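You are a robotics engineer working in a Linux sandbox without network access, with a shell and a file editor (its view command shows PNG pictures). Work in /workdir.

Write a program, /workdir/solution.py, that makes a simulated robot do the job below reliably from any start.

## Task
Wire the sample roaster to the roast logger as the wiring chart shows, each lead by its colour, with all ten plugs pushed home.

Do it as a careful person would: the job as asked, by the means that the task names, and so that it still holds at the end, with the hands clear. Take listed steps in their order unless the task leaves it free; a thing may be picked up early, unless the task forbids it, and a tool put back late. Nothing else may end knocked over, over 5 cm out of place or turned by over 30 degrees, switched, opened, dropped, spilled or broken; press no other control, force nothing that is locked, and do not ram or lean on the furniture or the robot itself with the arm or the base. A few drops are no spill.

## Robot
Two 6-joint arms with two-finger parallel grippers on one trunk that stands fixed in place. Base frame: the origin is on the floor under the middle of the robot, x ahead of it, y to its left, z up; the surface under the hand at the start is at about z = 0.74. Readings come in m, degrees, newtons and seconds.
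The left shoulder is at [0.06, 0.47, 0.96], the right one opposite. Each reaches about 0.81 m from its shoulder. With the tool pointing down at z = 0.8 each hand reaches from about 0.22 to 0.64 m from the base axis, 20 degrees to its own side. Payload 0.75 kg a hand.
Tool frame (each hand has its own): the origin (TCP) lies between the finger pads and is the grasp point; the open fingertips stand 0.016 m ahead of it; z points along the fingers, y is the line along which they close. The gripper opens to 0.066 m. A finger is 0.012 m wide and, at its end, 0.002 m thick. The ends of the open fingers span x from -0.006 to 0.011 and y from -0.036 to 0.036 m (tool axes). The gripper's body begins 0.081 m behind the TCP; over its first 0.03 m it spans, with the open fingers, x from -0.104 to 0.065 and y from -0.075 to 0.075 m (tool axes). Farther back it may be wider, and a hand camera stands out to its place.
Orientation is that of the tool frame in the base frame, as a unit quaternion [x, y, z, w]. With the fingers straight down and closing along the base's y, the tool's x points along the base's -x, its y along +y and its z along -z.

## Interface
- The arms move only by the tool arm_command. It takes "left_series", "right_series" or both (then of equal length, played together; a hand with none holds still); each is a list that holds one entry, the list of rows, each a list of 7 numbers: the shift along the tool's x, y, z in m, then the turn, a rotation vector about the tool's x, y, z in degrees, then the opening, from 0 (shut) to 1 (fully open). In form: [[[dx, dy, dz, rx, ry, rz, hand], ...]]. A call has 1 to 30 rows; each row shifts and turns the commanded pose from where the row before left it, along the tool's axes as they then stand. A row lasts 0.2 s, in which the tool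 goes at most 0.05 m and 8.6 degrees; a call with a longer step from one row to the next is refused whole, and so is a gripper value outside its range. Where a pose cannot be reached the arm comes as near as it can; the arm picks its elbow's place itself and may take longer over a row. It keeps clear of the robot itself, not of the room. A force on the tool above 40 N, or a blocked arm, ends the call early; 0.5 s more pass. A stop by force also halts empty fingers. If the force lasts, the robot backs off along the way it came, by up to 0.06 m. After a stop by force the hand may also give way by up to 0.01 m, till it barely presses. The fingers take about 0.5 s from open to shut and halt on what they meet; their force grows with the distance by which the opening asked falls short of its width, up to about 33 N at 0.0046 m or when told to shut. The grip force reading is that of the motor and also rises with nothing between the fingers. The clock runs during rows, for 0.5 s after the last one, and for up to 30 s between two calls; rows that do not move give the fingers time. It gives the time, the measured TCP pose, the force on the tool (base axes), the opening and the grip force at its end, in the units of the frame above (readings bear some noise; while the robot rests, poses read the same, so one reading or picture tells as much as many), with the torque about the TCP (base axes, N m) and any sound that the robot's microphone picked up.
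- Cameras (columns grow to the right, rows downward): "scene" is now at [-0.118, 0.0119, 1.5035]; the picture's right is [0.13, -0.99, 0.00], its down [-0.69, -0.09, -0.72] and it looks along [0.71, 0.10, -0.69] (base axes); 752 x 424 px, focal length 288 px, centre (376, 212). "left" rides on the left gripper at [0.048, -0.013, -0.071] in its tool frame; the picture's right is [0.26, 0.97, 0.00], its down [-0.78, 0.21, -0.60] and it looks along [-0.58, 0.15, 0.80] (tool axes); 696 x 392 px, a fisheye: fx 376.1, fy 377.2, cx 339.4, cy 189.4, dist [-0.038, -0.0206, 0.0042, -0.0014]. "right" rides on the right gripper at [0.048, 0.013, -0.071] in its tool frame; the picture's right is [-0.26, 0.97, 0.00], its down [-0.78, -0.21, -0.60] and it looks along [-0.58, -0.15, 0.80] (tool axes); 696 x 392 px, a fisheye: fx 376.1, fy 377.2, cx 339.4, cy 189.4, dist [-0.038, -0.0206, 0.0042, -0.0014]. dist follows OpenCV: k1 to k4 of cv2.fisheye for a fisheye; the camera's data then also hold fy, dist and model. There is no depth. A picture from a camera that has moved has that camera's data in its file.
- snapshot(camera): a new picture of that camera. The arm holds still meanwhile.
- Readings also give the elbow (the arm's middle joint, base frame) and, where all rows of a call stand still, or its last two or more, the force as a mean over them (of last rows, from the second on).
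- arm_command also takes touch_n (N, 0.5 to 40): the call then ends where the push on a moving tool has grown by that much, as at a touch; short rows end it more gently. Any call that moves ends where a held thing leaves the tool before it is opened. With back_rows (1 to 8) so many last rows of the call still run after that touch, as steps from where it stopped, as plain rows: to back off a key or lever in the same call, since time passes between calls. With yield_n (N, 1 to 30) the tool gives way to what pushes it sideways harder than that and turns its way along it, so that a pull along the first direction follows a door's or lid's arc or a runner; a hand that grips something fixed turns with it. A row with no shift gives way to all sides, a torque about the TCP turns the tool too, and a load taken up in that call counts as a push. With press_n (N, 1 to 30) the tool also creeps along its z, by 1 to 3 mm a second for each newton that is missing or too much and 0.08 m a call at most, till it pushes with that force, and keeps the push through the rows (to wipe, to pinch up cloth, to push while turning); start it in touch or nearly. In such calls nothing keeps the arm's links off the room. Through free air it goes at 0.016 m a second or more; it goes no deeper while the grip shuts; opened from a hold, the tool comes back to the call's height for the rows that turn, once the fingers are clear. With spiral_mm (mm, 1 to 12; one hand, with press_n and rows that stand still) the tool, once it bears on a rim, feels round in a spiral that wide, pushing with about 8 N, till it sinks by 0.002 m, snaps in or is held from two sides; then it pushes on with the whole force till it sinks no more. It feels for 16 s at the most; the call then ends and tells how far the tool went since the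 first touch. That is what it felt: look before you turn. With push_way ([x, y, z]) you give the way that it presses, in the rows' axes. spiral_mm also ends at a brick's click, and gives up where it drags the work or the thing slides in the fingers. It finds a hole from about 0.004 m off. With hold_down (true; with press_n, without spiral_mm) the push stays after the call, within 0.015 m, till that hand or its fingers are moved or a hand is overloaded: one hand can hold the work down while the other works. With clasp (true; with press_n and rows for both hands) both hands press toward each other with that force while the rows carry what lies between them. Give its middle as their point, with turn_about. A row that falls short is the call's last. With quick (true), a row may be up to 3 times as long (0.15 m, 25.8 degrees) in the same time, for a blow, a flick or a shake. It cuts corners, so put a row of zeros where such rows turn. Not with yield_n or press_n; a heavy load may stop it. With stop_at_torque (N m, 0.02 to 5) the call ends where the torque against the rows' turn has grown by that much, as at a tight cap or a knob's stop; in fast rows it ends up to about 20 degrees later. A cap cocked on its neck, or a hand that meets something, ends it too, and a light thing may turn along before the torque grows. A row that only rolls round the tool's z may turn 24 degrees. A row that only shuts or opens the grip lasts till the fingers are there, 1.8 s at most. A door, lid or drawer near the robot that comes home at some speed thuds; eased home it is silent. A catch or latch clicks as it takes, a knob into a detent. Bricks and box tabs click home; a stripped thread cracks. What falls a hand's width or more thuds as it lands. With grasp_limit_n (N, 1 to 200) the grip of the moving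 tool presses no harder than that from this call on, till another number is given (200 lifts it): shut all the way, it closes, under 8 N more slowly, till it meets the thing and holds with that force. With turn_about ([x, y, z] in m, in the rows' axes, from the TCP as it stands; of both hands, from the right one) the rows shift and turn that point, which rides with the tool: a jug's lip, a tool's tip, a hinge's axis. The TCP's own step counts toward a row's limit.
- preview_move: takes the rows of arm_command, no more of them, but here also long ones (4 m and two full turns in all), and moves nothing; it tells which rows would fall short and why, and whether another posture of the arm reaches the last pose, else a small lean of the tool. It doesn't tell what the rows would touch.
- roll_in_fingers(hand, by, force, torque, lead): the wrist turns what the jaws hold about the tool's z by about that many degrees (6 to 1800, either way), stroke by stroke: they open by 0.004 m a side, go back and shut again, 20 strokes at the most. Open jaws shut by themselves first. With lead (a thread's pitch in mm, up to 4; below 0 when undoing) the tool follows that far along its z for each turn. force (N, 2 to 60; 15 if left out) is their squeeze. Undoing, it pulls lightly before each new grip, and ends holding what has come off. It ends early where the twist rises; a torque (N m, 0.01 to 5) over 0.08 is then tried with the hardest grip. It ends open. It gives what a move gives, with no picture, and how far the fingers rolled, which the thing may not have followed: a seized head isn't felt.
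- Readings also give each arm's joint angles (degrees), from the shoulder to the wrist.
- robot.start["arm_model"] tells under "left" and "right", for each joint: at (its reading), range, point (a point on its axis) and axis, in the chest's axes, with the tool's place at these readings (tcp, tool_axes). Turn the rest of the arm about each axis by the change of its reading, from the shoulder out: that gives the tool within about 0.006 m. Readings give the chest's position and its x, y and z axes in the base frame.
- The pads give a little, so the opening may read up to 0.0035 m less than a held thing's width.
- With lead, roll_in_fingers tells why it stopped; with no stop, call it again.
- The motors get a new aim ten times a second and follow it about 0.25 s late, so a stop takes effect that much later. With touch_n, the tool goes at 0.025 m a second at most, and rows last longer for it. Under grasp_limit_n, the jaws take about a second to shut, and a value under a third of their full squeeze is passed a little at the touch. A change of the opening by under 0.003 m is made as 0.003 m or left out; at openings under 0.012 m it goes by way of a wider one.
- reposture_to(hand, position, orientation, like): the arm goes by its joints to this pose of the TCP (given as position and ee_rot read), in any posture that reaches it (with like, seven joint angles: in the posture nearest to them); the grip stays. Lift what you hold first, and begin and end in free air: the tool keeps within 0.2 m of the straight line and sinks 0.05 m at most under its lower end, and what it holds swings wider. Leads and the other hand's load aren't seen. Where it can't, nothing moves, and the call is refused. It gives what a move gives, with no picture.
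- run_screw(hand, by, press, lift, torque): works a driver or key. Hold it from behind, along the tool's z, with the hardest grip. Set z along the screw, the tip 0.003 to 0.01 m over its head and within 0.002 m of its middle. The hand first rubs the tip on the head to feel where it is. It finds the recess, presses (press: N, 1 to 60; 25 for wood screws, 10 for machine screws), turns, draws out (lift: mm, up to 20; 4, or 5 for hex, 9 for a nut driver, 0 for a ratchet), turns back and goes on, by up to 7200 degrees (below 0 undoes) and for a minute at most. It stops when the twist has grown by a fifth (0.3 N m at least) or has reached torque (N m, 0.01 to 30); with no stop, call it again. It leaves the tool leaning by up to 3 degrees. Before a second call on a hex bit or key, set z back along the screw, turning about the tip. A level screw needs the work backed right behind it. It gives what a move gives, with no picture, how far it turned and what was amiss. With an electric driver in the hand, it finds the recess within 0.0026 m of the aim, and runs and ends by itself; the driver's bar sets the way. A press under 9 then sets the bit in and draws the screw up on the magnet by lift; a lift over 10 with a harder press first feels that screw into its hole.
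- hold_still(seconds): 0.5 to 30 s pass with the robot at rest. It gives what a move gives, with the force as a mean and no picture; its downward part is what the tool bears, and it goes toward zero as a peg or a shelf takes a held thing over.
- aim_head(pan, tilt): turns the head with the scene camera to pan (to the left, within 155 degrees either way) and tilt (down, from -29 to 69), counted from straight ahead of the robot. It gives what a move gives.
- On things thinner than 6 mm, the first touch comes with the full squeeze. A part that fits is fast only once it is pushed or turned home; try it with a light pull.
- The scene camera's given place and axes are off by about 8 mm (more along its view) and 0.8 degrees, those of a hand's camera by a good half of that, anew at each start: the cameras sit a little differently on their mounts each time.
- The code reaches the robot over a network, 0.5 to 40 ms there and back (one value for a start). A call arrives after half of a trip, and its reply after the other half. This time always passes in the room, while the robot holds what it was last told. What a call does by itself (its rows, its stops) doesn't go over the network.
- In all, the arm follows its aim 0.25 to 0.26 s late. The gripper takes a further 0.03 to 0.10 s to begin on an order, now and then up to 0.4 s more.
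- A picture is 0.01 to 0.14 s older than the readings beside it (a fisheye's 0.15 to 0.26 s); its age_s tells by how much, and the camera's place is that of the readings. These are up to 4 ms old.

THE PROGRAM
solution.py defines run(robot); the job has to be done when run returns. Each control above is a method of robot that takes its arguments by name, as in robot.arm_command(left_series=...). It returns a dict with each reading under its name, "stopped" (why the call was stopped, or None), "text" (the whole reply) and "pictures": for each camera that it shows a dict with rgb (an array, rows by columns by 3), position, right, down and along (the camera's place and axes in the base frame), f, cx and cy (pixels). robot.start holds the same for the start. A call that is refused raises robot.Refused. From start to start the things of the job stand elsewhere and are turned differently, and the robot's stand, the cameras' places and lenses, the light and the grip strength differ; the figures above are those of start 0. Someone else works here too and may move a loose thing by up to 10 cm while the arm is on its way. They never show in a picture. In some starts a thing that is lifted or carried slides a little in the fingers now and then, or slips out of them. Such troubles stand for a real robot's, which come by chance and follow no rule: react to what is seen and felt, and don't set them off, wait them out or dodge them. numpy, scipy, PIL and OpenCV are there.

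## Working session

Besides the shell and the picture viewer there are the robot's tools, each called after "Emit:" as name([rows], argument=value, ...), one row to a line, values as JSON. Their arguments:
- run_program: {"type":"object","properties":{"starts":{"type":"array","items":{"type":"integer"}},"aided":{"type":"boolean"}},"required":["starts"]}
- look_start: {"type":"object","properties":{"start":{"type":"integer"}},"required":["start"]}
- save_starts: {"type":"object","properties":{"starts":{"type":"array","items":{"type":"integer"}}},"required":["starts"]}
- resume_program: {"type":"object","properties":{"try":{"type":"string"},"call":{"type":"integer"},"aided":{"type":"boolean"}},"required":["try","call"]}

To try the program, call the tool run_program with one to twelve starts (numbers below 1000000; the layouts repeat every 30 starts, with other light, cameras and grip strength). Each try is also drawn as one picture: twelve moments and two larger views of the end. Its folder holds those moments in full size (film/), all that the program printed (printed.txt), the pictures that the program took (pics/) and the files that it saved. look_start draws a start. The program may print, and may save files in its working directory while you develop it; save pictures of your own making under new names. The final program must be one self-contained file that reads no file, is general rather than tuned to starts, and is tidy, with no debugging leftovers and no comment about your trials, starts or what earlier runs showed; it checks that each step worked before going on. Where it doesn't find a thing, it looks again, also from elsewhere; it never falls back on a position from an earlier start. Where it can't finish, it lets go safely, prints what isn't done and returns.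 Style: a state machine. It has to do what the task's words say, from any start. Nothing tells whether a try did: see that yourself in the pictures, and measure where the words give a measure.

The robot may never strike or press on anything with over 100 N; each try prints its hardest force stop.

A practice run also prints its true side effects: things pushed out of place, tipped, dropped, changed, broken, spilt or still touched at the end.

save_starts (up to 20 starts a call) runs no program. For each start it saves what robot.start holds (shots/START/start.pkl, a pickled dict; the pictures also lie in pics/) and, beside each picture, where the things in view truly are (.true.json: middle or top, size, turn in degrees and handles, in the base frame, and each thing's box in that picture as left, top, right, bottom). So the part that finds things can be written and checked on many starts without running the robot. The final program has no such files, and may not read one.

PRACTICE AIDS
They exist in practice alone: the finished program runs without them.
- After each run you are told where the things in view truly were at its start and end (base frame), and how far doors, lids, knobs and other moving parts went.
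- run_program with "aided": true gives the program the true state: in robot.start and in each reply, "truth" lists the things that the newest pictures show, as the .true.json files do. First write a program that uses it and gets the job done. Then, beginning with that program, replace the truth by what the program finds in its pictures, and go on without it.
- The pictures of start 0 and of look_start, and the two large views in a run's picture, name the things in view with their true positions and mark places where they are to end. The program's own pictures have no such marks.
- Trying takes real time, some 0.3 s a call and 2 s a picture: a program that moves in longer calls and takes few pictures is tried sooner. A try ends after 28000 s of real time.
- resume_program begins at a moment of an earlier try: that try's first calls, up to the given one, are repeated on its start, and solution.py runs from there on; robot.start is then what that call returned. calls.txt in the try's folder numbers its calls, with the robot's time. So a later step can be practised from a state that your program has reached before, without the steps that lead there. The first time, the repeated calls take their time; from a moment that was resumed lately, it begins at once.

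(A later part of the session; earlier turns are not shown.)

```bash
cd /workdir && cat tmp/an76.py && cat tmp/heldlib.py && cat tmp/an75.py
```

```text
from heldlib import *
import heldlib, lib
from multiprocessing import Pool
cv2.setNumThreads(1)
first={}
for k,s in enumerate(S):
    new=s['state']=='grasp' or (s['state']=='draw_back' and S[k-1]['state']=='line_up' and s['i']-S[k-1]['i']>1) or k==0 or S[k-1]['run']!=s['run'] or S[k-1]['colour']!=s['colour']
    if new: f=k
    first[k]=f
def pit(h): return np.degrees(np.arctan2(h.R[2,0],-h.R[0,0]))
EITHER=[0.0]
def falling_edges(field, pixels, normals, reach):
    steps = np.arange(-reach - 2, reach + 2.1, 0.5)
    values = sample(field, pixels[:, None] + steps[:, None] * normals[:, None], np.nan)
    fall = ndimage.gaussian_filter1d(np.nan_to_num(values[:, :-4] - values[:, 4:], nan=0.0), 1.0, axis=1)
    if EITHER[0]: fall=np.maximum(fall,-EITHER[0]*fall)
    best = np.clip((fall * (1 - 0.3 * (steps[2:-2] / reach) ** 2)).argmax(1), 1, fall.shape[1] - 2)
    before, peak, after = (fall[np.arange(len(best)), best + k] for k in (-1, 0, 1))
    fine = np.clip(0.5 * (before - after) / np.minimum(before - 2 * peak + after, -1e-6), -1, 1)
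    return steps[best + 2] + 0.5 * fine, peak
lib.falling_edges=falling_edges
def logf(picture,light,k,c=0.15):
    b=picture.rgb/light.grey
    return (k*np.log(np.maximum(b.min(-1)-np.maximum(np.abs(chroma(b))-0.35,0),0)+c)).astype(np.float32)
V={'lin':(0,0),'log.8':(0.8,0),'log1.3':(1.3,0),'log.8e':(0.8,0.7),'log1.3e':(1.3,0.7)}
def job(arg):
    name,k,slide=arg; a,p=mk(S[k]); was=true=squared(Pose(*S[first[k]]['held'])); lg,EITHER[0]=V[name]
    if slide:
        r=np.random.default_rng(k); ang=r.uniform(0,2*np.pi); d=r.uniform(7,14)
        was=Pose(true.R@turn([0,r.normal()*4*DEG,0]),true.p+d*MM*np.array([np.cos(ang),0,np.sin(ang)]))
    f=logf(p,a.light,lg) if lg else plug_fields(p,a.light,'white')[0]; covers=finger_covers(a,p)[:1]; out=[]
    def add(h,share):
        d=true.inv()@h; out.append((share,np.linalg.norm((h.p-was.p)[[0,2]])*1000,pit(h)-pit(was),d.p[0]*1000-1.5,-d.p[2]*1000-0.3,pit(true)-pit(h)-0.9))
    add(*fit_plug(p,a.eye_in_hand,f,was,(1,0.5,1,1,1.5,1),covers,(8,4,2,2)))
    for along,up,pitch in SLIDES:
        add(*fit_plug(p,a.eye_in_hand,f,was@Pose(turn([0,pitch*DEG,0]),[along*MM,0,up*MM]),(3,0.7,3,2,8,1.5),covers,(14,8,4,2,2)))
        if out[-1][0]>0.95: break
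    return np.array(out)
if __name__=='__main__':
  W=[k for k,s in enumerate(S) if s['colour']=='white' and k-first[k]<3]; C={}
  with Pool() as P:
    for name in V:
        C[name]=(P.map(job,[(name,k,0) for k in W]),P.map(job,[(name,k,1) for k in W[::3]]))
        pickle.dump((W,C),open('cands.pkl','wb')); print(name,flush=True)
from lib import *
S=pickle.load(open('/workdir/tmp/held_set.pkl','rb'))
class A: pass
def mk(s):
    a=A(); a.held=Pose(*s['held']); a.eye_in_hand=PADS.inv()@Pose(*s['mount']); a.width=s['width']; a.sign=s['sign']; a.light=mklight(s['light'])
    return a,Picture(s['pic'])
def short(h):
    if h is None: return 'None'
    return '%5.1f %4.1f %5.1f p%5.1f'%(*(h.p*1000),np.degrees(np.arctan2(h.R[2,0],-h.R[0,0])))
def tile(s,fits,w=110,h=130,sc=2,text=''):
    a,p=mk(s); u=p.project(a.eye_in_hand,a.held.p); im=big(p,sc,0.8)
    for f,col in zip(fits,((0,0,255),(0,255,0),(255,128,0))):
        if f: draw(im,p,a.eye_in_hand,[f(b) for b in PLUG[:1]],sc,col,5)
    t=around(im,u,sc,w,h); cv2.putText(t,text,(2,12),0,0.42,(0,255,255),1); return t
from heldlib import *
from multiprocessing import Pool
cv2.setNumThreads(1)
def pit(h): return np.degrees(np.arctan2(h.R[2,0],-h.R[0,0]))
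def plain(k):
    a,p=mk(S[k]); h=sight_held(a,p,S[k]['colour'])
    return None if h is None else (np.linalg.norm((h.p-a.held.p)[[0,2]])*1000,pit(h)-pit(squared(a.held)),h.R,h.p)
def slid(k):
    a,p=mk(S[k]); true=sight_held(a,p,S[k]['colour'])
    if true is None: return None
    r=np.random.default_rng(k); ang=r.uniform(0,2*np.pi); d=r.uniform(5,15); tip=r.normal()*6
    a.held=Pose(true.R@turn([0,tip*DEG,0]),true.p+d*MM*np.array([np.cos(ang),0,np.sin(ang)]))
    h=sight_held(a,p,S[k]['colour']); out=[]
    for _ in range(2):
        out.append(99 if h is None else np.linalg.norm(h.p-true.p)*1000)
        if h: a.held=h; h=sight_held(a,p,S[k]['colour'])
    return d,np.degrees(ang),tip,*out
if __name__=='__main__':
  with Pool() as P:
    W=[k for k,s in enumerate(S) if s['colour']=='white']
    R=P.map(plain,W); print('white',len(W),'none',[(S[k]['state']) for k,r in zip(W,R) if r is None]); ims=[]
    for k,r in zip(W,R):
        if r and (r[0]>5 or abs(r[1])>8):
            print(k,S[k]['run'],S[k]['i'],S[k]['state'],'%.1f %.1f'%r[:2]); ims.append(tile(S[k],[Pose(*r[2:]),squared(Pose(*S[k]['held']))],text='%d %s'%(k,S[k]['state'])))
    if ims: save(mont(ims[:30],6))
    K=[k for k,s in enumerate(S) if k%13==0 and s['run']!='051_start1006']; R=P.map(slid,K)
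    ok=[r for r in R if r]; e=np.array([r[3:] for r in ok]); print('slid',len(ok),np.percentile(e,[50,80,90,95],axis=0).T)
    for k,r in zip(K,R):
        if r and r[4]>3: print(k,S[k]['colour'],S[k]['state'],np.array(r))
```

```bash
cd /workdir && cat src/p1_base.py src/p2_arm.py
```

```text
"""Wire the sample roaster to the roast logger as the wiring chart shows."""

import functools
import itertools
from dataclasses import dataclass, field

import cv2
import numpy as np
from scipy import ndimage
from scipy.optimize import least_squares, linear_sum_assignment
from scipy.spatial.transform import Rotation

MM = 1e-3
DEG = np.pi / 180
UP = np.array([0.0, 0.0, 1.0])
TABLE_Z = 0.74


# ---------------------------------------------------------------- geometry

def turn(vector):
    """Rotation matrix of a rotation vector in radians."""
    return cv2.Rodrigues(np.array(vector, float))[0]


def turn_vector(matrix):
    return Rotation.from_matrix(matrix).as_rotvec()


def unit(v):
    return v / np.maximum(np.linalg.norm(v, axis=-1, keepdims=True), 1e-12)


def orthonormal(matrix):
    u, _, vt = np.linalg.svd(matrix)
    return u @ vt


def wrap(angle):
    return (angle + np.pi) % (2 * np.pi) - np.pi


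class Pose:
    """A rigid frame: axes R (columns) and origin p."""

    def __init__(self, R=None, p=(0, 0, 0)):
        self.R = np.eye(3) if R is None else R
        self.p = np.array(p, float)

    def __matmul__(self, other):
        return Pose(self.R @ other.R, self(other.p))

    def __call__(self, points):
        return np.asarray(points) @ self.R.T + self.p

    def inv(self):
        return Pose(self.R.T, -self.R.T @ self.p)

    def shifted(self, shift):
        return Pose(self.R, self.p + shift)

    def toward(self, other, part):
        return Pose(turn(part * turn_vector(other.R @ self.R.T)) @ self.R, self.p + part * (other.p - self.p))

    def gap(self, other):
        """Distance and angle to another pose."""
        return np.linalg.norm(other.p - self.p), np.linalg.norm(turn_vector(other.R @ self.R.T))

    @property
    def yaw(self):
        return np.arctan2(self.R[1, 0], self.R[0, 0])

    @property
    def roll(self):
        return np.arctan2(self.R[2, 1], self.R[2, 2])


def level(p, yaw=0.0):
    return Pose(turn(UP * yaw), p)


def hand_axes(yaw, tilt, lean=0.0):
    """Fingers down, swung forward by tilt along the heading yaw and leant about that heading."""
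    return turn(UP * yaw) @ turn([lean, 0, 0]) @ turn([0, -tilt, 0]) @ np.diag([-1.0, 1.0, -1.0])


def sample(image, pixels, outside=0.0):
    pixels = pixels.astype(np.float32)
    return cv2.remap(image, pixels[..., 0], pixels[..., 1], cv2.INTER_LINEAR,
                     borderMode=cv2.BORDER_CONSTANT, borderValue=(outside,) * 4)


class Picture:
    """A camera picture with its lens model and the camera's stated pose."""

    def __init__(self, data):
        self.rgb = np.asarray(data["rgb"], np.float32)
        self.pose = Pose(orthonormal(np.array([data["right"], data["down"], data["along"]], float).T),
                         data["position"])
        self.focal = np.array([data["f"], data.get("fy", data["f"])])
        self.centre = np.array([data["cx"], data["cy"]])
        self.dist = data.get("dist")

    def _stretch(self, angle):
        k, a = self.dist, angle * angle
        return 1 + a * (k[0] + a * (k[1] + a * (k[2] + a * k[3])))

    def pixels(self, points):
        """Pixels of points given in the camera's frame."""
        if self.dist is None:
            return points[..., :2] / points[..., 2:] * self.focal + self.centre
        radius = np.maximum(np.linalg.norm(points[..., :2], axis=-1, keepdims=True), 1e-12)
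        angle = np.arctan2(radius, points[..., 2:])
        return points[..., :2] / radius * angle * self._stretch(np.minimum(angle, 1.3)) * self.focal + self.centre

    def project(self, eye, points):
        return self.pixels((np.asarray(points) - eye.p) @ eye.R)

    def holds(self, pixels, margin=2):
        size = np.array(self.rgb.shape[1::-1])
        return np.all((pixels > margin) & (pixels < size - 1 - margin), axis=-1)


# ---------------------------------------------------------------- arms

JOINTS = [0, 1, 3, 4, 5, 6]
DEAD_BAND = np.array([0.15, 0.85, 0.45, 0.25, 0.28, 0.22]) * DEG
STIFFNESS = np.array([2.3, 2.3, 2.3, 0.8, 0.8, 0.8]) / DEG
FULL_OPENING = 0.066
PADS = Pose(p=[2.9 * MM, 0, 1.6 * MM])  # the hand's frame, on the fingers' middle line, in the tool's


class Trouble(Exception):
    """A step did not come off."""


class Chain:
    """Kinematics of one arm, as its motors read it."""

    def __init__(self, model, chest):
        self.at = np.radians(model["at"])[JOINTS]
        self.limits = np.radians(model["range"])[JOINTS]
        self.points = chest(np.array(model["point"])[JOINTS])
        self.axes = unit(np.array(model["axis"])[JOINTS]) @ chest.R.T
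        self.tcp = chest @ Pose(orthonormal(np.array(model["tool_axes"]).T), model["tcp"])

    def _links(self, q):
        R, p, axes, points = np.eye(3), np.zeros(3), [], []
        for axis, point, angle in zip(self.axes, self.points, q - self.at):
            axes.append(R @ axis)
            points.append(R @ point + p)
            R = R @ turn(axis * angle)
            p = points[-1] - R @ point
        return Pose(R, p) @ self.tcp, np.array(axes), np.array(points)

    def forward(self, q):
        return self._links(q)[0]

    def jacobian(self, q):
        pose, axes, points = self._links(q)
        return pose, np.vstack([np.cross(axes, pose.p - points).T, axes.T])

    def inverse(self, goal, q):
        """Joint angles near q for a pose, or None."""
        for _ in range(30):
            pose, J = self.jacobian(q)
            error = np.r_[goal.p - pose.p, turn_vector(goal.R @ pose.R.T)]
            if np.abs(error).max() < 2e-5:
                return q
            step = np.linalg.solve(J.T @ J + 1e-6 * np.eye(6), J.T @ error)
            q = q + step * min(1, 0.4 / np.abs(step).max())
        return None

    def posture(self, goal):
        """Joint angles for a pose with the elbow up and the wrist bent downward, or None."""
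        wrist = goal(self.tcp.inv()(self.points[4]))
        reach = wrist - self.points[0]
        q = np.array([np.arctan2(reach[1], reach[0]) * self.axes[0, 2], 0.3, 1.5, 0, 0, 0])
        for _ in range(12):
            pose, axes, points = self._links(q)
            if np.linalg.norm(wrist - points[4]) < 1e-4:
                frame = np.array([axes[3], axes[4], np.cross(axes[3], axes[4])]).T
                q[3:] = Rotation.from_matrix(frame.T @ goal.R @ pose.R.T @ frame).as_euler("XYX")
                return self.inverse(goal, q * [1, 1, 1, 1, 1, np.sign(axes[3] @ axes[5])])
            levers = np.cross(axes[:3], points[4] - points[:3])
            q[:3] += np.clip(np.linalg.solve(levers.T, wrist - points[4]), -0.5, 0.5)
        return None


class Arm:
    """Moves the true fingers: corrects the joints' zero errors and takes up their friction."""

    def __init__(self, robot, side):
        self.robot, self.side = robot, side
        self.sign = 1 if side == "left" else -1
        start = robot.start
        self.chain = Chain(start["arm_model"][side], Pose(np.array(start["chest axes"]).T, start["chest position"]))
        self.opening, self.held, self.snapped = FULL_OPENING, None, False
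        self.read(start)
        self.aim = self.q.copy()
        self.slack = np.zeros(6)
        self.zero = np.zeros(6)
        self.stated_mount = self.chain.forward(self.q).inv() @ Picture(start["pictures"][side]).pose
        self.mount = self.stated_mount
        self.light = None

    def read(self, reply):
        self.reply = reply
        rough = np.radians(reply[self.side + "_joint angles"])[JOINTS]
        pose = Pose(Rotation.from_quat(reply[self.side + "_ee_rot"]).as_matrix(), reply[self.side + "_position"])
        fine = self.chain.inverse(pose, rough)
        self.q = fine if fine is not None and np.abs(fine - rough).max() < DEG else rough
        self.width = reply[self.side + "_grip_width"]
        self.force = np.array(reply[self.side + "_wrist_force"])
        self.snapped |= "snap" in reply["text"].partition("heard:")[2]

    def eye(self, q=None):
        return self.chain.forward((self.q if q is None else q) + self.zero) @ self.mount

    def hand(self, q=None):
        return self.chain.forward((self.q if q is None else q) + self.zero) @ PADS

    @property
    def eye_in_hand(self):
        return PADS.inv() @ self.mount

    def solve(self, hand, near=None):
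        """Motor angles that put the fingers at a pose, or None."""
        goal = hand @ PADS.inv()
        q = self.chain.posture(goal) if near is None else self.chain.inverse(goal, near + self.zero)
        return None if q is None or self.leeway(q - self.zero) < 0 else q - self.zero

    def leeway(self, q):
        """How far a posture is from the joints' limits, a stretched elbow and a straight wrist."""
        if q is None:
            return -np.inf
        limits = self.chain.limits
        return min(np.min(q - limits[:, 0]) - 2 * DEG, np.min(limits[:, 1] - q) - 2 * DEG,
                   (q[2] - 24 * DEG) / 2, (q[4] - 8 * DEG) / 2)

    def plan(self, poses, start=None, step=0.03):
        """Joint path along straight lines through the poses, or None."""
        q = self.q if start is None else start
        here, path = self.hand(q), []
        for goal in poses:
            distance, angle = here.gap(goal)
            count = int(max(1, np.ceil(distance / step), np.ceil(angle / (7 * DEG))))
            for k in range(1, count + 1):
                nxt = self.solve(here.toward(goal, k / count), q)
                if nxt is None or np.abs(nxt - q).max() > 30 * DEG:
                    return None
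                q = nxt
                path.append(q)
            here = goal
        return path

    def sweep(self, start, end, step):
        """Joint path that turns the joints evenly from one posture to another."""
        count = int(max(self.hand(start).gap(self.hand(end))[0] / step, np.abs(end - start).max() / (7 * DEG))) + 1
        return list(np.linspace(start, end, count + 1)[1:])

    def _rows(self, aims):
        rows, here = [], self.chain.forward(self.aim)
        for aim in aims:
            goal = self.chain.forward(aim)
            distance, angle = here.gap(goal)
            count = int(max(1, np.ceil(distance / 0.048), np.ceil(angle / (8.4 * DEG))))
            for nxt in [here.toward(goal, k / count) for k in range(1, count + 1)]:
                step = here.inv() @ nxt
                rows.append([*step.p, *turn_vector(step.R) / DEG])
                here = nxt
        return rows

    def send(self, rows, **options):
        grip = self.opening / FULL_OPENING
        rows = [[float(v) for v in row] + [grip] for row in rows]
        for k in range(0, len(rows), 30):
            self.read(self.robot.arm_command(**{self.side + "_series": [rows[k:k + 30]]}, **options))
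            if self.reply["stopped"]:
                break
        return self.reply["stopped"]

    def command(self, aims, rest=1, **options):
        """Give the motors these aims in turn; returns why the call was stopped, if it was."""
        before, lead = self.q, self.aim - self.slack
        stopped = self.send(self._rows(aims) + [np.zeros(6)] * rest, **options)
        self.aim = aims[-1]
        self.slack = np.clip(self.aim - lead - (self.q - before), -DEAD_BAND, DEAD_BAND)
        if stopped or "short by" in self.reply["text"]:
            self.resync()
        return stopped

    def resync(self):
        self.aim, self.slack = self.q.copy(), np.zeros(6)

    def follow(self, path, **options):
        """Run along a joint path, leading each joint by its friction."""
        bias, slack, last, aims = self.aim - self.slack - self.q, self.slack, self.q, []
        for q in path:
            moves = np.abs(q - last) > 0.07 * DEG
            slack = np.where(moves, np.sign(q - last) * DEAD_BAND, slack)
            last = np.where(moves, q, last)
            aims.append(last + slack + bias)
        return self.command(aims, **options)

    def run(self, path, rest=1):
        if path is None:
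            raise Trouble(f"the {self.side} arm has no way there")
        stopped = self.follow(path, rest=rest)
        if stopped:
            raise Trouble(f"the {self.side} arm was stopped: {stopped}")

    def go(self, *poses, step=0.03, rest=1):
        self.run(self.plan(poses, step=step), rest)

    def go_first(self, *poses, step=0.03, rest=2):
        """Go to the first of these poses that can be reached in a straight line."""
        self.run(next(filter(None, (self.plan([pose], step=step) for pose in poses)), None), rest)

    def nudge(self, point, shift, twist=(0, 0, 0), force=(0, 0, 0)):
        """A small step about a point, with more force there; returns why it was stopped, if it was."""
        pose, J = self.chain.jacobian(self.q + self.zero)
        lever = point - pose.p
        step = np.linalg.solve(J, np.r_[shift - np.cross(twist, lever), twist])
        return self.command([self.aim + step + J.T @ np.r_[force, np.cross(lever, force)] / STIFFNESS])

    def creep(self, goal, tip, end, step, touch, lag=2.5 * MM):
        """Move a frame in the hand along the x axis of a goal frame, steering it on to that line.

        Even steps one way keep the joints sliding, which holds the line best. Ends at x = end, at a stop
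        or where, beyond x = touch, the hand falls behind; returns the tip's frame in the goal's.
        """
        behind, off = 0.0, goal.inv() @ self.hand() @ tip
        for _ in range(int(1.3 * (end - off.p[0]) / step) + 6):
            if off.p[0] > end - 0.4 * step or behind > (lag if off.p[0] > touch else 8 * MM):
                break
            twist = turn_vector(off.R) * -0.4 * (off.p[0] < min(end - 2 * step, touch) - 3 * step)
            if self.nudge(goal(off.p), goal.R @ [step, *(-0.55 * off.p[1:])], goal.R @ twist):
                return goal.inv() @ self.hand() @ tip
            before, off = off, goal.inv() @ self.hand() @ tip
            behind = max(0.0, behind + 0.8 * step - (off.p[0] - before.p[0]))
        return off

    def relax(self):
        """Take the push off the fingers."""
        self.command([self.q], rest=2)
        self.resync()

    def set_opening(self, opening, rest=4):
        self.opening = opening
        return self.send([np.zeros(6)] * rest)

    def look(self):
        return Picture(self.robot.snapshot(camera=self.side)["pictures"][self.side])
```

```bash
cd /workdir && cat src/p6_plugs.py
```

```text
# ---------------------------------------------------------------- finding plugs

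# How a plug may lie, as its roll, its lift and the spread of its pose (mm, degrees): flat, held up on an edge by
# the twist of its cord, or across other leads.
LIES = [(0, 0, (6, 6, 1.2, 5, 4, 12)), *[(roll, 1.5, (6, 6, 1.2, 15, 4, 12)) for roll in (30, -30)],
        *[(roll, 6, (6, 6, 5, 20, 15, 15)) for roll in (20, -20)]]
# How a held plug may have slid, along its pin and upward (mm), and tipped (degrees); the least change first.
SLIDES = sorted(itertools.product((0, -8, 8), (0, -5, 5, -10, 10), (0, -18, 18)),
                key=lambda slide: np.linalg.norm(np.multiply(slide, (1, 1, 0.5))))


def survey_bench(picture, eye, room, colour):
    """The loose plugs of a colour that the scene camera shows: (score, frame), the likeliest first."""
    middle = room.middle
    points = grid(np.arange(0.19, middle[0] + 0.08, 2 * MM), middle[1] + np.arange(-0.56, 0.56, 2 * MM),
                  PLUG_Z + 3 * MM)
    free = open_bench(picture, eye, points, room)
    inner = (np.abs(points[..., 1] - middle[1]) < 0.3) & (points[..., 0] > 0.25)
    light = Light(picture, eye, points[free & inner][::9])
    plain = np.abs(np.log((sample(picture.rgb, picture.project(eye, points)) + 1) / light.grey)).max(-1) < 0.3
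    free &= cv2.blur(plain.astype(np.float32), (35, 35)) > 0.2
    free &= ~behind_seated(eye, points, room, colour)
    return spot_plugs(picture, eye, light.tint(picture.rgb, colour), points, free)


def behind_seated(eye, points, room, colour):
    """Which points on the bench a seated plug of this colour hides."""
    hidden = np.zeros(points.shape[:2], bool)
    for end in room.ends:
        if end.seated and end.colour == colour:
            for x in (-10 * MM, -30 * MM):
                ray = unit(room.socket(end)([x, 0, 0]) - eye.p)
                hidden |= np.linalg.norm(np.cross(points - eye.p, ray), axis=-1) < 22 * MM
    return hidden


def sight_plug(arm, picture, colour, guess):
    """A lying plug's frame from a hand camera, at a guess, and the share of its outline that was found."""
    eye, covers, best = arm.eye(), finger_covers(arm, picture), (None, 0.6)
    fields = plug_fields(picture, arm.light, colour)
    for (roll, lift, spread), doubt in zip(LIES, (0, 0.08, 0.08, 0.12, 0.12)):
        start = level(guess.p + (eye.p - guess.p) * (PLUG_Z + lift * MM - guess.p[2]) / (eye.p - guess.p)[2], guess.yaw)
        for shown in fields:
            plug, share = fit_plug(picture, eye, shown, start, spread, covers, (10, 6, 3, 2, 2), roll * DEG)
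            if (share - doubt > best[1] and np.linalg.norm(plug.p - start.p) < 10 * MM
                    and colour_of(picture, eye, arm.light, plug, covers) == colour):
                best = (right_way_round(picture, eye, arm.light, colour, plug, covers), share - doubt)
        if best[1] > 0.85:
            break
    return best


def seek_plug(arm, picture, colour, place, room):
    """The frame of a plug that lies anywhere round a place, from a hand camera; or None."""
    eye, steps = arm.eye(), np.arange(-0.14, 0.14, 1.5 * MM)
    points = grid(place[0] + steps, place[1] + steps, PLUG_Z + 3 * MM)
    free = open_bench(picture, eye, points, room, finger_covers(arm, picture))
    free &= ~behind_seated(eye, points, room, colour)
    if free.sum() < 500:
        return None
    arm.light = Light(picture, eye, points[free & (np.linalg.norm(points - place, axis=-1) < 0.07)]
                          if free[70:117, 70:117].sum() > 500 else points[free])
    spots = [spot for shown in plug_fields(picture, arm.light, colour)
             for score, spot in spot_plugs(picture, eye, shown, points, free)[:3] if score > 0.2]
    return max((sight_plug(arm, picture, colour, spot) for spot in spots), key=lambda fit: fit[1], default=[None])[0]


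def squared(held):
    """A plug's frame in the hand with its sides flat on the pads."""
    side = np.sign(held.R[1, 1])
    return Pose(hand_axes(0, np.arctan2(held.R[2, 0], -held.R[0, 0])).T * [1, side, side], held.p * [1, 0, 1])


def sight_held(arm, picture, colour):
    """The held plug's frame in the hand's, near where it was or where it may have slid to; or None.

    An outline that is found only in part tells little of distance and pitch, so then the plug is taken to have
    stayed much as it was, if that fits about as well.
    """
    fields, covers = plug_fields(picture, arm.light, colour), finger_covers(arm, picture)[:1]
    eye, was, best = arm.eye_in_hand, squared(arm.held), (None, 0.6)
    for (along, up, pitch), shown in itertools.product(SLIDES, fields):
        guess = was @ Pose(turn([0, pitch * DEG, 0]), [along * MM, 0, up * MM])
        fit = fit_plug(picture, eye, shown, guess, (3, 0.7, 3, 2, 8, 1.5), covers, (14, 8, 4, 2, 2))
        best = max(best, fit, key=lambda fit: fit[1])
        if best[1] > 0.85:
            break
    if best[1] < 0.92:
        stayed, share = fit_plug(picture, eye, fields[0], was, (1, 0.5, 1, 1, 1.5, 1), covers, (8, 4, 2, 2))
        if share > best[1] - 0.1:
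            return stayed
    return best[0]


def sight_front(arm, picture, device, frame, plugs):
    """A device's frame, set right by the sockets that show past the fingers and past plugs; or None."""
    eye, body = frame.inv() @ arm.eye(), np.concatenate([PLUG[0] * 1.05, rod((28 * MM, 2.5 * MM))])
    covers = finger_covers(arm, picture) + [hull(picture.project(arm.eye(), plug(body))) for plug in plugs]
    discs = [rod((0, DISC_RADIUS)) + place for place in SOCKET_PLACES]
    x, share = fit_outline(picture, disc_field(picture, device), discs, lambda x: eye.shifted(-x),
                           np.full(3, 2 * MM), (12, 6, 3, 2), covers)
    return frame @ Pose(p=x) if share > 0.4 else None


def sight_seated(arm, picture, socket, end):
    """The frame of an end's plug in its socket, or None."""
    guess, best = socket @ Pose(turn([end.roll, 0, 0]), [-PLUG_NOSE, 0, 0]), (0.55, None)
    for out, shown in itertools.product((0, 5, 10), plug_fields(picture, arm.light, end.colour)):
        plug, share = fit_plug(picture, arm.eye(), shown, guess @ Pose(p=[-out * MM, 0, 0]), (4, 1.2, 0.6, 8, 2, 2),
                               finger_covers(arm, picture), (8, 4, 2, 2))
        if share > best[0]:
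            best = (share, plug)
    return best[1]


# ---------------------------------------------------------------- ways to hold a plug

PICK_OPENING = 25 * MM
REGRIP_OPENING = 22 * MM
TILTS = np.radians([44, 38, 32, 26, 20, 14, 7, 0, -12, -24, -36])
BEST_TILT = 32
ENTERED = 3.5 * MM
ALONG_FINGERS = Pose(turn([0, -np.pi / 2, 0]))


def grip_pose(plug, tilt, lean):
    """The hand on a lying plug with its fingertips down at the bench."""
    axes = hand_axes(plug.yaw, tilt, lean)
    tips = np.array([[x, y, 16 * MM] for x in (-5.2 * MM, 5.2 * MM) for y in (-10 * MM, 10 * MM)]) @ axes.T
    across = turn(UP * plug.yaw) @ turn([lean, 0, 0])
    hand = Pose(axes, plug.p + across @ [3 * MM, 0, -4 * MM] - axes[:, 2] * 16 * MM)
    floor = plug.p[2] - PLUG_WIDTH / 2
    return hand.shifted(across[:, 2] * max(0, floor - hand.p[2] - tips[:, 2].min()) / across[2, 2])


def by_body(tilt):
    """A plug in the hand as it is after a plain grip."""
    plug = level([0, 0, PLUG_Z])
    return grip_pose(plug, tilt, 0).inv() @ plug


def backed(hand, distance):
    return hand.shifted(-hand.R[:, 2] * distance)


def pin_tip(held, colour):
    return held @ Pose(p=[PLUG_NOSE + PIN_LENGTH[colour], 0, 0])


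def push_line(arm, room, end, held):
    """The socket's frame, rolled about the pin so that the arm pushes with a bent elbow and wrist, or None.

    Returns first a measure of how awkward that posture still is.
    """
    best = (np.inf, None)
    for roll in range(-48, 49, 8):
        line = room.socket(end) @ Pose(turn([roll * DEG, 0, 0]))
        hands = [line @ Pose(p=[x, 0, 0]) @ held.inv() for x in (-PLUG_NOSE, -0.07)]
        if room.clearance(hands[0], 0) < MM or hands[0](HAND_BODY)[:, 2].min() < TABLE_Z + 17 * MM:
            continue
        postures = [arm.solve(hand) for hand in hands]
        if min(map(arm.leeway, postures)) > 0.5 * DEG:
            (_, shoulder, elbow, *_), wrist = postures[0] / DEG, min(q[4] for q in postures) / DEG
            cost = abs(roll - end.roll / DEG) if end.seated else 0.3 * abs(roll)
            cost += 0.4 * max(0, 32 - wrist) + 0.06 * max(0, 70 - elbow) ** 2 + max(0, shoulder - 60)
            if cost < best[0]:
                best = (cost, line)
    return best


def push_costs(arm, room, end):
    """How awkward the push at a socket would be, for each tilt of the fingers on the plug."""
    tipped = [Pose(turn([0, pitch * DEG, 0])) for pitch in (-2, 2)]
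    return {tilt: max(push_line(arm, room, end, by_body(tilt) @ tip)[0] for tip in tipped) if tilt >= 0 else np.inf
            for tilt in TILTS}


def best_push(arm, room, end):
    """How awkward the best push at a socket is, and the tilt of the fingers for it."""
    return min((cost + abs(tilt / DEG - BEST_TILT), tilt) for tilt, cost in push_costs(arm, room, end).items())


@dataclass
class Grip:
    """A way to take a lying plug: on its body or back on its cord, from behind or from the pin's side."""
    tilt: float
    lean: float
    opening: float
    swing: float = 0.0
    back: float = 0.0
    aside: float = 0.0

    def pose(self, plug):
        flat = level(plug.p, plug.yaw)
        return grip_pose(level(flat([-self.back, self.aside, 0]), plug.yaw + self.swing), self.tilt, self.lean)

    def cost(self, plug):
        """How far it is from the best grip, which has the pads flat on the plug's sides."""
        if self.back:
            return abs(self.tilt / DEG - 20) + abs(self.lean) / DEG * (0.3 if self.back < 30 * MM else 3)
        askew = abs(wrap(4 * (self.lean - plug.roll * np.cos(self.swing))) / 4) / DEG
        return abs(self.tilt / DEG - BEST_TILT) + 0.3 * abs(self.lean) / DEG + 0.7 * askew + 3 * max(0, askew - 18)


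def choose_grip(arm, plug, room, costs=None, missed=()):
    """An arm's best grip on a lying plug, fit for a push if that push's costs are given; or None.

    Where grips have been missed, it takes hold somewhere else along the plug and its cord.
    """
    kinds = [(0, 6 * MM, PICK_OPENING), (15, 1.5 * MM, 20 * MM)]
    if costs is None:
        costs = dict.fromkeys(TILTS, 0)
        kinds.append((60, 1.5 * MM, 20 * MM, np.pi))
        kinds += [(100 + back + 5 * abs(aside), MM, opening * MM, swing, back * MM, aside * MM)
                  for swing in (0, np.pi) for back, opening in ((27, 12), (45, 16)) for aside in (0, -2, 2)]
    grips = [(extra + cost, gap, Grip(tilt, lean * DEG, *kind)) for extra, gap, *kind in kinds
             for lean in range(-30, 31, 6) for tilt, cost in costs.items() if cost < min(costs.values()) + 35]
    grips = [(cost + sum(200 * (grip.back == miss.back) for miss in missed), gap, grip) for cost, gap, grip in grips]
    for _, gap, grip in sorted(grips, key=lambda item: item[0] + item[2].cost(plug)):
        hand = grip.pose(plug)
        if all(room.clearance(pose, grip.opening) > gap for pose in (hand, backed(hand, 0.04))):
            q = arm.solve(hand)
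            if arm.leeway(q) > 3 * DEG and arm.plan([backed(hand, 0.04)], q):
                return grip
    return None


def clutter(picture, eye, spot):
    """How much the scene camera shows lying where a plug and the fingers round it would come."""
    points = spot(grid(np.arange(-40, 41, 2) * MM, np.arange(-30, 31, 2) * MM, -5 * MM))
    seen = np.log(sample(picture.rgb, picture.project(eye, points)) + 10)
    return np.abs(seen - np.median(seen, (0, 1))).max(-1)[8:-8, 4:-4].mean()


def choose_spot(carrier, room, end, picture, eye):
    """A free place on the bench for the held plug, at best one from which its arm can take it to its socket."""
    device, here, side = room.frames[end.device].p, (carrier.hand() @ carrier.held).p, room.side(end)
    anchors = [room.socket(other).p for other in room.ends if other.seated and other.colour == end.colour]
    spots = [level([x, device[1] + side * y, PLUG_Z], side * yaw * DEG) for yaw in (25, 50, -20)
             for x in np.arange(0.28, device[0] - 0.08, 0.02) for y in np.arange(-0.2, 0.25, 0.03)]
    spots = [spot for spot in spots if all(np.linalg.norm(spot.p - anchor) < 0.46 for anchor in anchors)
             and not any(room.under_lead(other, spot.p) for other in room.ends if other is not end)]
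    spare, costs = None, push_costs(end.arm, room, end)
    for spot in sorted(spots, key=lambda spot: clutter(picture, eye, spot) + 0.08 * np.linalg.norm(spot.p - here)):
        hand = spot @ carrier.held.inv()
        if room.clearance(hand, PICK_OPENING) > 10 * MM and all(
                carrier.leeway(carrier.solve(pose)) > 3 * DEG for pose in (hand, hand.shifted(UP * 0.04))):
            grips = (choose_grip(end.arm, level(spot.p, spot.yaw + swing * DEG), room, costs) for swing in (-12, 12))
            if all(grip and abs(grip.lean) < 10 * DEG for grip in grips):
                return spot
            spare = spare or spot
    return spare


# ---------------------------------------------------------------- hand work

def close_on(arm, hand, plug, beyond=MM):
    """Go in along the fingers to a pose, or as far beyond it as the bench lets them, and shut them on a plug."""
    arm.go(backed(hand, 0.025), backed(hand, 0.017), step=0.004)
    off = arm.creep(hand @ ALONG_FINGERS, ALONG_FINGERS, beyond, 2 * MM, touch=-5 * MM, lag=1.5 * MM)
    if off.p[0] < -8 * MM:
        raise Trouble("something is in the way of the fingers")
    arm.set_opening(0, rest=5)
    if not holds_plug(arm):
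        raise Trouble("the fingers shut on nothing")
    arm.held = arm.hand().inv() @ plug


def holds_plug(arm):
    return arm.opening == 0 and arm.width > 0.8 * MM


def holds_squarely(arm):
    return arm.opening == 0 and abs(arm.width - PLUG_WIDTH + MM) < 1.6 * MM


def let_go(arm):
    """Open the fingers where they are and draw them away."""
    arm.relax()
    arm.set_opening(max(arm.opening, arm.width + 9 * MM) if arm.opening == 0 else arm.opening)
    arm.held, hand = None, arm.hand()
    arm.go_first(backed(hand, 0.04), hand.shifted(UP * 0.04), backed(hand, 0.02), step=0.006)


def lay_down(arm, spot):
    """Lower the held plug on to the bench from above a spot."""
    down = Pose(turn([0, np.pi / 2, 0]))
    arm.go(*(spot.shifted(UP * height) @ arm.held.inv() for height in (0.028, 0.018)), step=0.006)
    arm.creep(spot @ down, arm.held @ down, MM, 2 * MM, touch=-6 * MM, lag=1.5 * MM)


def press(arm, line, tip, pin, vigour=0.5, latched=False):
    """Push harder step by step till the plug has snapped home, a latched one firmly; returns how deep the pin went.

    The push points from the middle of the grip at the pin, so that the plug does not tip in the fingers.
    Vigour scales the last steps. A pin that stays on the socket's rim, or a plug that slides in the grip, ends it.
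    """
    off, gain, arm.snapped = line.inv() @ arm.hand() @ tip, 0.0, arm.snapped or latched
    across, way = off.p[1:], unit(line(off.p) - arm.hand()([0, 0, arm.held.p[2] / 2 + 4 * MM]))
    for step in range(24):
        snapped = arm.snapped
        size = np.interp(np.linalg.norm(arm.force), (26, 34), (1, vigour))
        shift = line.R @ [0.4 * MM + gain, *(0.5 * (across - off.p[1:]))]
        stopped = arm.nudge(line(off.p), size * shift, force=2.5 * size * way)
        before, off = off, line.inv() @ arm.hand() @ tip
        gain = 0 if arm.snapped else np.clip(off.p[0] - before.p[0], 0, 2 * MM)
        on_rim = step >= 2 and off.p[0] < min(0.5 * MM * (step + 1), ENTERED)
        done = snapped and (not latched or np.linalg.norm(arm.force) > 28)
        if stopped or done or on_rim or off.p[0] > pin + 7 * MM:
            break
    if stopped and arm.snapped and not latched:
        return press(arm, line, tip, pin, latched=True)
    return off.p[0]
```

```bash
cd /workdir && cat src/p8_job.py
```

```text
# ---------------------------------------------------------------- the job

MOST_TRIES = 12
# Where to aim the pin, in mm from the socket's middle as it is seen: there first, then in rings round it.
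AIMS = [(0, 0), (0, -0.8), (0, 0.6)] + [(radius * np.sin(angle), -radius * np.cos(angle))
                                       for radius, count in ((1.4, 6), (2.6, 10))
                                       for angle in np.arange(count) * 2 * np.pi / count]


class Job:
    """The state machine: each state is a method that checks its own outcome and returns the next state."""

    def __init__(self, robot):
        self.robot = robot
        self.arms = {"roaster": Arm(robot, "left"), "logger": Arm(robot, "right")}
        self.arm, self.room = self.arms["roaster"], Room({})
        self.scene = self.scene_eye = self.end = self.plug = self.grip = self.line = None
        self.clearing = self.relaying = self.disturbed = False
        self.calibrations, self.aims, self.empty = {}, [], []
        self.place, self.missed = np.zeros(3), []

    def run(self):
        state, mishaps = self.find_devices, 0
        while state:
            try:
                state = state()
            except (Trouble, self.robot.Refused, ValueError, cv2.error) as trouble:
                print(f"{state.__name__}: {trouble}")
                mishaps += 1
                if state == self.finish:
                    break
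                state = self.recover if mishaps < (100 if self.room.ends else 3) else self.finish
        left = [str(end) for end in self.room.ends if not end.home] if self.room.ends else ["all ten plugs"]
        print(f"Not done: {', '.join(left)}." if left else "All ten plugs are home.")

    def park(self, but=None):
        for arm in self.arms.values():
            rest = Pose(hand_axes(0, 0), [0.27, arm.sign * 0.47, 1.03])
            if arm is not but and arm.hand().gap(rest)[0] > 0.05:
                self.arm = arm
                travel(arm, rest, self.room, rest=1)

    def use(self, arm):
        self.park(but=arm)
        self.arm, self.room.frames = arm, self.calibrations[arm].frames

    def other(self, arm):
        return next(other for other in self.arms.values() if other is not arm)

    def view_scene(self):
        self.scene = Picture(self.robot.snapshot(camera="scene")["pictures"]["scene"])

    def count_try(self):
        self.end.tries += 1
        if self.end.tries > MOST_TRIES:
            raise Trouble(f"{self.end} is given up")

    def check_hold(self, picture):
        """Make sure that the plug is still in the fingers, and see how it lies in them now."""
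        arm = self.arm
        if not holds_plug(arm):
            raise Trouble(f"{self.end} slipped out")
        if holds_squarely(arm):
            arm.held = sight_held(arm, picture, self.end.colour) or squared(arm.held)

    def loose_plug(self, end):
        """Where the scene camera shows an end's plug, or None. Of two, it is the one on its device's side."""
        room, side = self.room, self.room.side(end)
        plugs = [plug for score, plug in survey_bench(self.scene, self.scene_eye, room, end.colour) if score > 0.35
                 and not any(other is end and np.linalg.norm(plug.p - place) < 15 * MM for other, place in self.empty)]
        if not any(other.seated and other.colour == end.colour for other in room.ends):
            plugs = sorted((plug for plug in plugs[:2] if side * (plug.p[1] - room.middle[1]) > -0.08),
                           key=lambda plug: -side * plug.p[1])
        return plugs[0] if plugs else None

    def choose_arm(self):
        """The socket's own arm, if it can take the plug straight there; else an arm that can move the plug."""
        end, own = self.end, self.end.arm
        direct = [] if self.clearing or self.missed else [(own, push_costs(own, self.room, end))]
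        for arm, costs in direct + [(self.arms[end.device], None), (self.other(self.arms[end.device]), None)]:
            self.grip, self.relaying = choose_grip(arm, self.plug, self.room, costs, self.missed), costs is None
            if self.grip:
                arm.opening = self.grip.opening
                return arm
        return own if own.sign * self.plug.p[1] > 0 else self.other(own)

    # The states

    def find_devices(self):
        self.park()
        for pan, tilt in ((3, 50), (3, 42), (18, 50), (-12, 50)):
            self.robot.aim_head(pan=pan, tilt=tilt)
            self.view_scene()
            self.room.frames = find_devices(self.scene) or {}
            if self.room.frames:
                return self.calibrate
        raise Trouble("the roaster and the logger were not found")

    def calibrate(self):
        rough, frames = self.room.frames, {}
        self.calibrations = {arm: Calibration(arm, rough) for arm in self.arms.values()}
        for name, arm in self.arms.items():
            self.use(arm)
            self.calibrations[arm].measure(name, self.room, (0.25, 0.25, 0.25, 0.16, 0.25, 0.16))
            frames[name] = self.room.frames[name]
        for calibration in self.calibrations.values():
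            calibration.frames.update(frames)
        self.scene_eye = correct_scene_eye(self.scene, rough, frames)
        return self.read_chart

    def read_chart(self):
        for heading in (20, 35, 5, 28):
            try:
                labels = {}
                for name, arm in self.arms.items():
                    self.use(arm)
                    labels[name] = read_labels(arm, self.room, name, heading * DEG)
                self.room.ends = read_wiring(self.arms["logger"], self.room, labels, heading * DEG)
                return self.share_out
            except Trouble as trouble:
                print(f"read_chart: {trouble}")
        raise Trouble("the wiring chart could not be read")

    def share_out(self):
        """Give each socket to the arm on its side, unless the other one pushes better there and can see it."""
        for end in self.room.ends:
            end.arm = self.arms[end.device]
        for name, own in self.arms.items():
            other = self.other(own)
            far = [end for end in self.room.ends if end.device == name
                   and best_push(other, self.room, end)[0] + 4 < best_push(own, self.room, end)[0]]
            if far:
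                self.use(other)
                self.calibrations[other].measure(name, self.room, (0.25, 0.18))
                for end in far:
                    end.arm = other
        return self.survey

    def survey(self):
        """Choose the next plug, first any that is to be checked.

        Each device is filled from its inner socket outward, so that no lead gets wound round a seated one.
        A plug that would come to lie under the next lead is moved away first.
        """
        room, middle = self.room, self.room.middle[1]
        ends = [end for end in room.ends if not end.home and end.tries < MOST_TRIES]
        if not ends:
            return self.inspect
        self.end = end = min(ends, key=lambda end: (not end.seated, end.tries // 5, DEVICES.index(end.device),
                                                    abs(room.socket(end).p[1] - middle)))
        if end.seated:
            return self.check
        self.count_try()
        self.park()
        self.view_scene()
        self.plug, self.clearing = self.loose_plug(end), False
        for other in ends:
            plug = other.device == end.device and other.tries == 0 and self.loose_plug(other)
            if plug and room.under_lead(end, plug.p):
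                self.end, self.plug, self.clearing, other.tries = other, plug, True, 1
                break
        if self.plug and np.linalg.norm(self.plug.p - self.place) > 8 * MM:
            self.place, self.missed = self.plug.p, []
        return self.locate if self.plug else self.search

    def search(self):
        """Go over the bench with the hand cameras for a plug that the scene camera does not show."""
        middle = self.room.middle
        for arm in sorted(self.arms.values(), key=lambda arm: arm.sign != self.room.side(self.end)):
            self.use(arm)
            arm.opening = FULL_OPENING
            for y, x in itertools.product((0.06, 0.24, 0.42), (middle[0] - 0.08, middle[0] - 0.24)):
                spot = np.array([x, middle[1] + arm.sign * y, PLUG_Z])
                try:
                    picture = look_at(arm, self.room, spot, hand_axes(0, 20 * DEG), 0.25)
                except Trouble:
                    continue
                self.plug = seek_plug(arm, picture, self.end.colour, spot, self.room)
                if self.plug:
                    return self.locate
        self.end.tries += 3
        raise Trouble(f"{self.end} was not found")

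    def locate(self):
        """Look at the plug with the hand that is to take it, and once more if it lies at the edge of that view."""
        arm, guess = self.choose_arm(), self.plug
        self.use(arm)
        aslant = hand_axes(guess.yaw / 3, 5 * DEG)
        for axes in (self.grip.pose(guess).R if self.grip else hand_axes(0, 20 * DEG), aslant):
            self.plug = seek_plug(arm, look_at(arm, self.room, guess.p, axes), self.end.colour, guess.p, self.room)
            if self.plug:
                taker = self.choose_arm()
                if self.grip is None:
                    raise Trouble(f"{self.end} is out of reach")
                if taker is arm and np.linalg.norm(self.plug.p - guess.p) < 30 * MM:
                    return self.grasp
                self.count_try()
                return self.locate
        self.empty.append((self.end, guess.p))
        raise Trouble(f"{self.end} is not where it seemed to be")

    def grasp(self):
        arm, self.disturbed = self.arm, True
        travel(arm, backed(self.grip.pose(self.plug), 0.032), self.room)
        plug, _ = sight_plug(arm, arm.look(), self.end.colour, self.plug)
        if plug is None:
            raise Trouble(f"{self.end} has moved")
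        if self.grip.cost(plug) > self.grip.cost(self.plug) + 20 or np.cos(plug.yaw - self.plug.yaw) < 0:
            self.plug = plug
            self.count_try()
            return self.grasp if self.choose_arm() is arm and self.grip else self.locate
        self.missed.append(self.grip)
        close_on(arm, self.grip.pose(plug), level(plug.p, plug.yaw), 6 * MM if self.grip.back else MM)
        width = arm.width
        arm.go_first(arm.hand().shifted(UP * 0.05), backed(arm.hand(), 0.035), step=0.012)
        picture = arm.look()
        still_lies = self.grip.back and sight_plug(arm, picture, self.end.colour, plug)[0]
        if still_lies or arm.width < width - PLUG_WIDTH / 2:
            arm.held = None
            raise Trouble(f"{self.end} stayed on the bench")
        self.check_hold(picture)
        self.missed, self.empty = [], []
        return self.carry if holds_squarely(arm) and not self.relaying else self.set_down

    def set_down(self):
        """Lay the plug where it can be taken better."""
        arm = self.arm
        spot = choose_spot(arm, self.room, self.end, self.scene, self.scene_eye)
        if spot is None:
            raise Trouble(f"there is no place for {self.end}")
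        travel(arm, spot.shifted(UP * 0.04) @ arm.held.inv(), self.room, step=0.03)
        lay_down(arm, spot)
        let_go(arm)
        return self.survey

    def carry(self):
        arm = self.arm
        _, self.line = push_line(arm, self.room, self.end, arm.held)
        if self.line is None:
            return self.set_down
        before = (self.line @ Pose(p=[-0.085, 0, 0])).shifted(UP * 0.025)
        travel(arm, before @ arm.held.inv(), self.room, step=0.03)
        self.check_hold(arm.look())
        self.aims = list(AIMS)
        return self.line_up

    def line_up(self):
        """Bring the pin close to the socket and see where the two truly are."""
        arm, end, tip = self.arm, self.end, pin_tip(self.arm.held, self.end.colour)
        arm.go(*(self.line @ Pose(p=[x, 0, 0]) @ tip.inv() for x in (-0.044, -0.036)), step=0.007)
        arm.creep(self.line, tip, -0.014, 2 * MM, touch=0)
        arm.send([np.zeros(6)])
        picture = arm.look()
        self.check_hold(picture)
        frames, plugs = self.room.frames, [arm.hand() @ arm.held, *self.room.seated_plugs()]
        frames[end.device] = sight_front(arm, picture, end.device, frames[end.device], plugs) or frames[end.device]
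        self.line = Pose(self.line.R, self.room.socket(end).p)
        return self.insert

    def insert(self):
        """Feel the pin into the socket and push it home; if it stays on the rim, draw back for another aim."""
        arm, end, tip = self.arm, self.end, pin_tip(self.arm.held, self.end.colour)
        line, arm.snapped = self.line.shifted(np.r_[0, self.aims.pop(0)] * MM), False
        depth = arm.creep(line, tip, 6 * MM, 1.5 * MM, touch=-3 * MM).p[0]
        if depth > -3 * MM and holds_plug(arm):
            depth = press(arm, line, tip, PIN_LENGTH[end.colour], vigour=min(0.5 + end.pushes, 2.5))
        return self.release if depth > ENTERED or arm.snapped or not holds_plug(arm) else self.draw_back

    def draw_back(self):
        arm = self.arm
        arm.relax()
        arm.go(arm.hand().shifted(-self.line.R[:, 0] * 0.05), step=0.007, rest=2)
        self.end.seated = False
        self.check_hold(arm.look())
        return self.line_up if self.aims else self.set_down

    def release(self):
        end = self.end
        end.seated, end.snapped, end.fresh, end.pushes = True, self.arm.snapped, None, end.pushes + 1
        end.roll = turn_vector(self.room.socket(end).R.T @ self.line.R)[0]
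        let_go(self.arm)
        return self.check

    def check(self):
        """See whether a plug sits home in its socket, sticks out of it or is gone."""
        end, arm, seen, empty = self.end, self.end.arm, None, False
        self.use(arm)
        arm.opening = REGRIP_OPENING
        for heading, tilt in ((0, 30), (20, 20), (-20, 30)):
            try:
                picture = look_at(arm, self.room, self.room.socket(end)([-PLUG_NOSE, 0, 0]),
                                  hand_axes(-arm.sign * heading * DEG, tilt * DEG, end.roll), 0.15)
            except Trouble:
                continue
            frame = self.room.frames[end.device]
            front = sight_front(arm, picture, end.device, frame, self.room.seated_plugs())
            socket = (front or frame) @ Pose(p=SOCKET_PLACES[end.socket])
            plug = sight_seated(arm, picture, socket, end)
            if plug is None:
                empty |= fit_disc(picture, socket.inv() @ arm.eye(), end.device, np.zeros(3))[1] > 0.9
                continue
            seen = socket.inv() @ plug
            self.plug = socket @ Pose(p=seen.p * [1, 0, 1])  # a grip in line with the socket straightens the plug
            if front:
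                break
        if seen is None:
            end.seated = end.home = end.snapped and not empty
            return self.survey
        end.judge(seen)
        return self.survey if end.home else self.push_again

    def push_again(self):
        """Take a plug that sticks out or sits askew: push it on if it is still latched, else put it in anew."""
        arm, end, room = self.arm, self.end, self.room.without(self.end)
        self.count_try()
        held = by_body(best_push(arm, room, end)[1])
        _, self.line = push_line(arm, room, end, held)
        if self.line is None:
            raise Trouble(f"{end} cannot be pushed on")
        plug = Pose(self.line.R, self.plug.p)
        arm.opening, self.aims, self.disturbed = REGRIP_OPENING, list(AIMS), True
        travel(arm, backed(plug @ held.inv(), 0.032), self.room)
        close_on(arm, plug @ held.inv(), plug)
        if not end.snapped:
            return self.draw_back
        press(arm, self.line, pin_tip(arm.held, end.colour), PIN_LENGTH[end.colour], latched=True)
        return self.release

    def inspect(self):
        """Have every plug checked once more, since work on one lead may have tugged at another."""
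        if not self.disturbed:
            return self.finish
        self.disturbed = False
        for end in self.room.ends:
            end.home &= end.tries >= MOST_TRIES
        return self.survey

    def recover(self):
        """After a mishap: put down what is held, free the hand and start over with a look."""
        arm = self.arm
        if arm.held is not None and holds_plug(arm) and not self.end.seated:
            try:
                arm.relax()
                return self.set_down()
            except Trouble as trouble:
                print(f"recover: {trouble}")
        if arm.hand().p[2] < TABLE_Z + 0.09 or arm.opening == 0:
            let_go(arm)
        return self.survey if self.room.ends else self.find_devices

    def finish(self):
        if self.arm.opening == 0:
            let_go(self.arm)
        self.park()


def run(robot):
    Job(robot).run()
```

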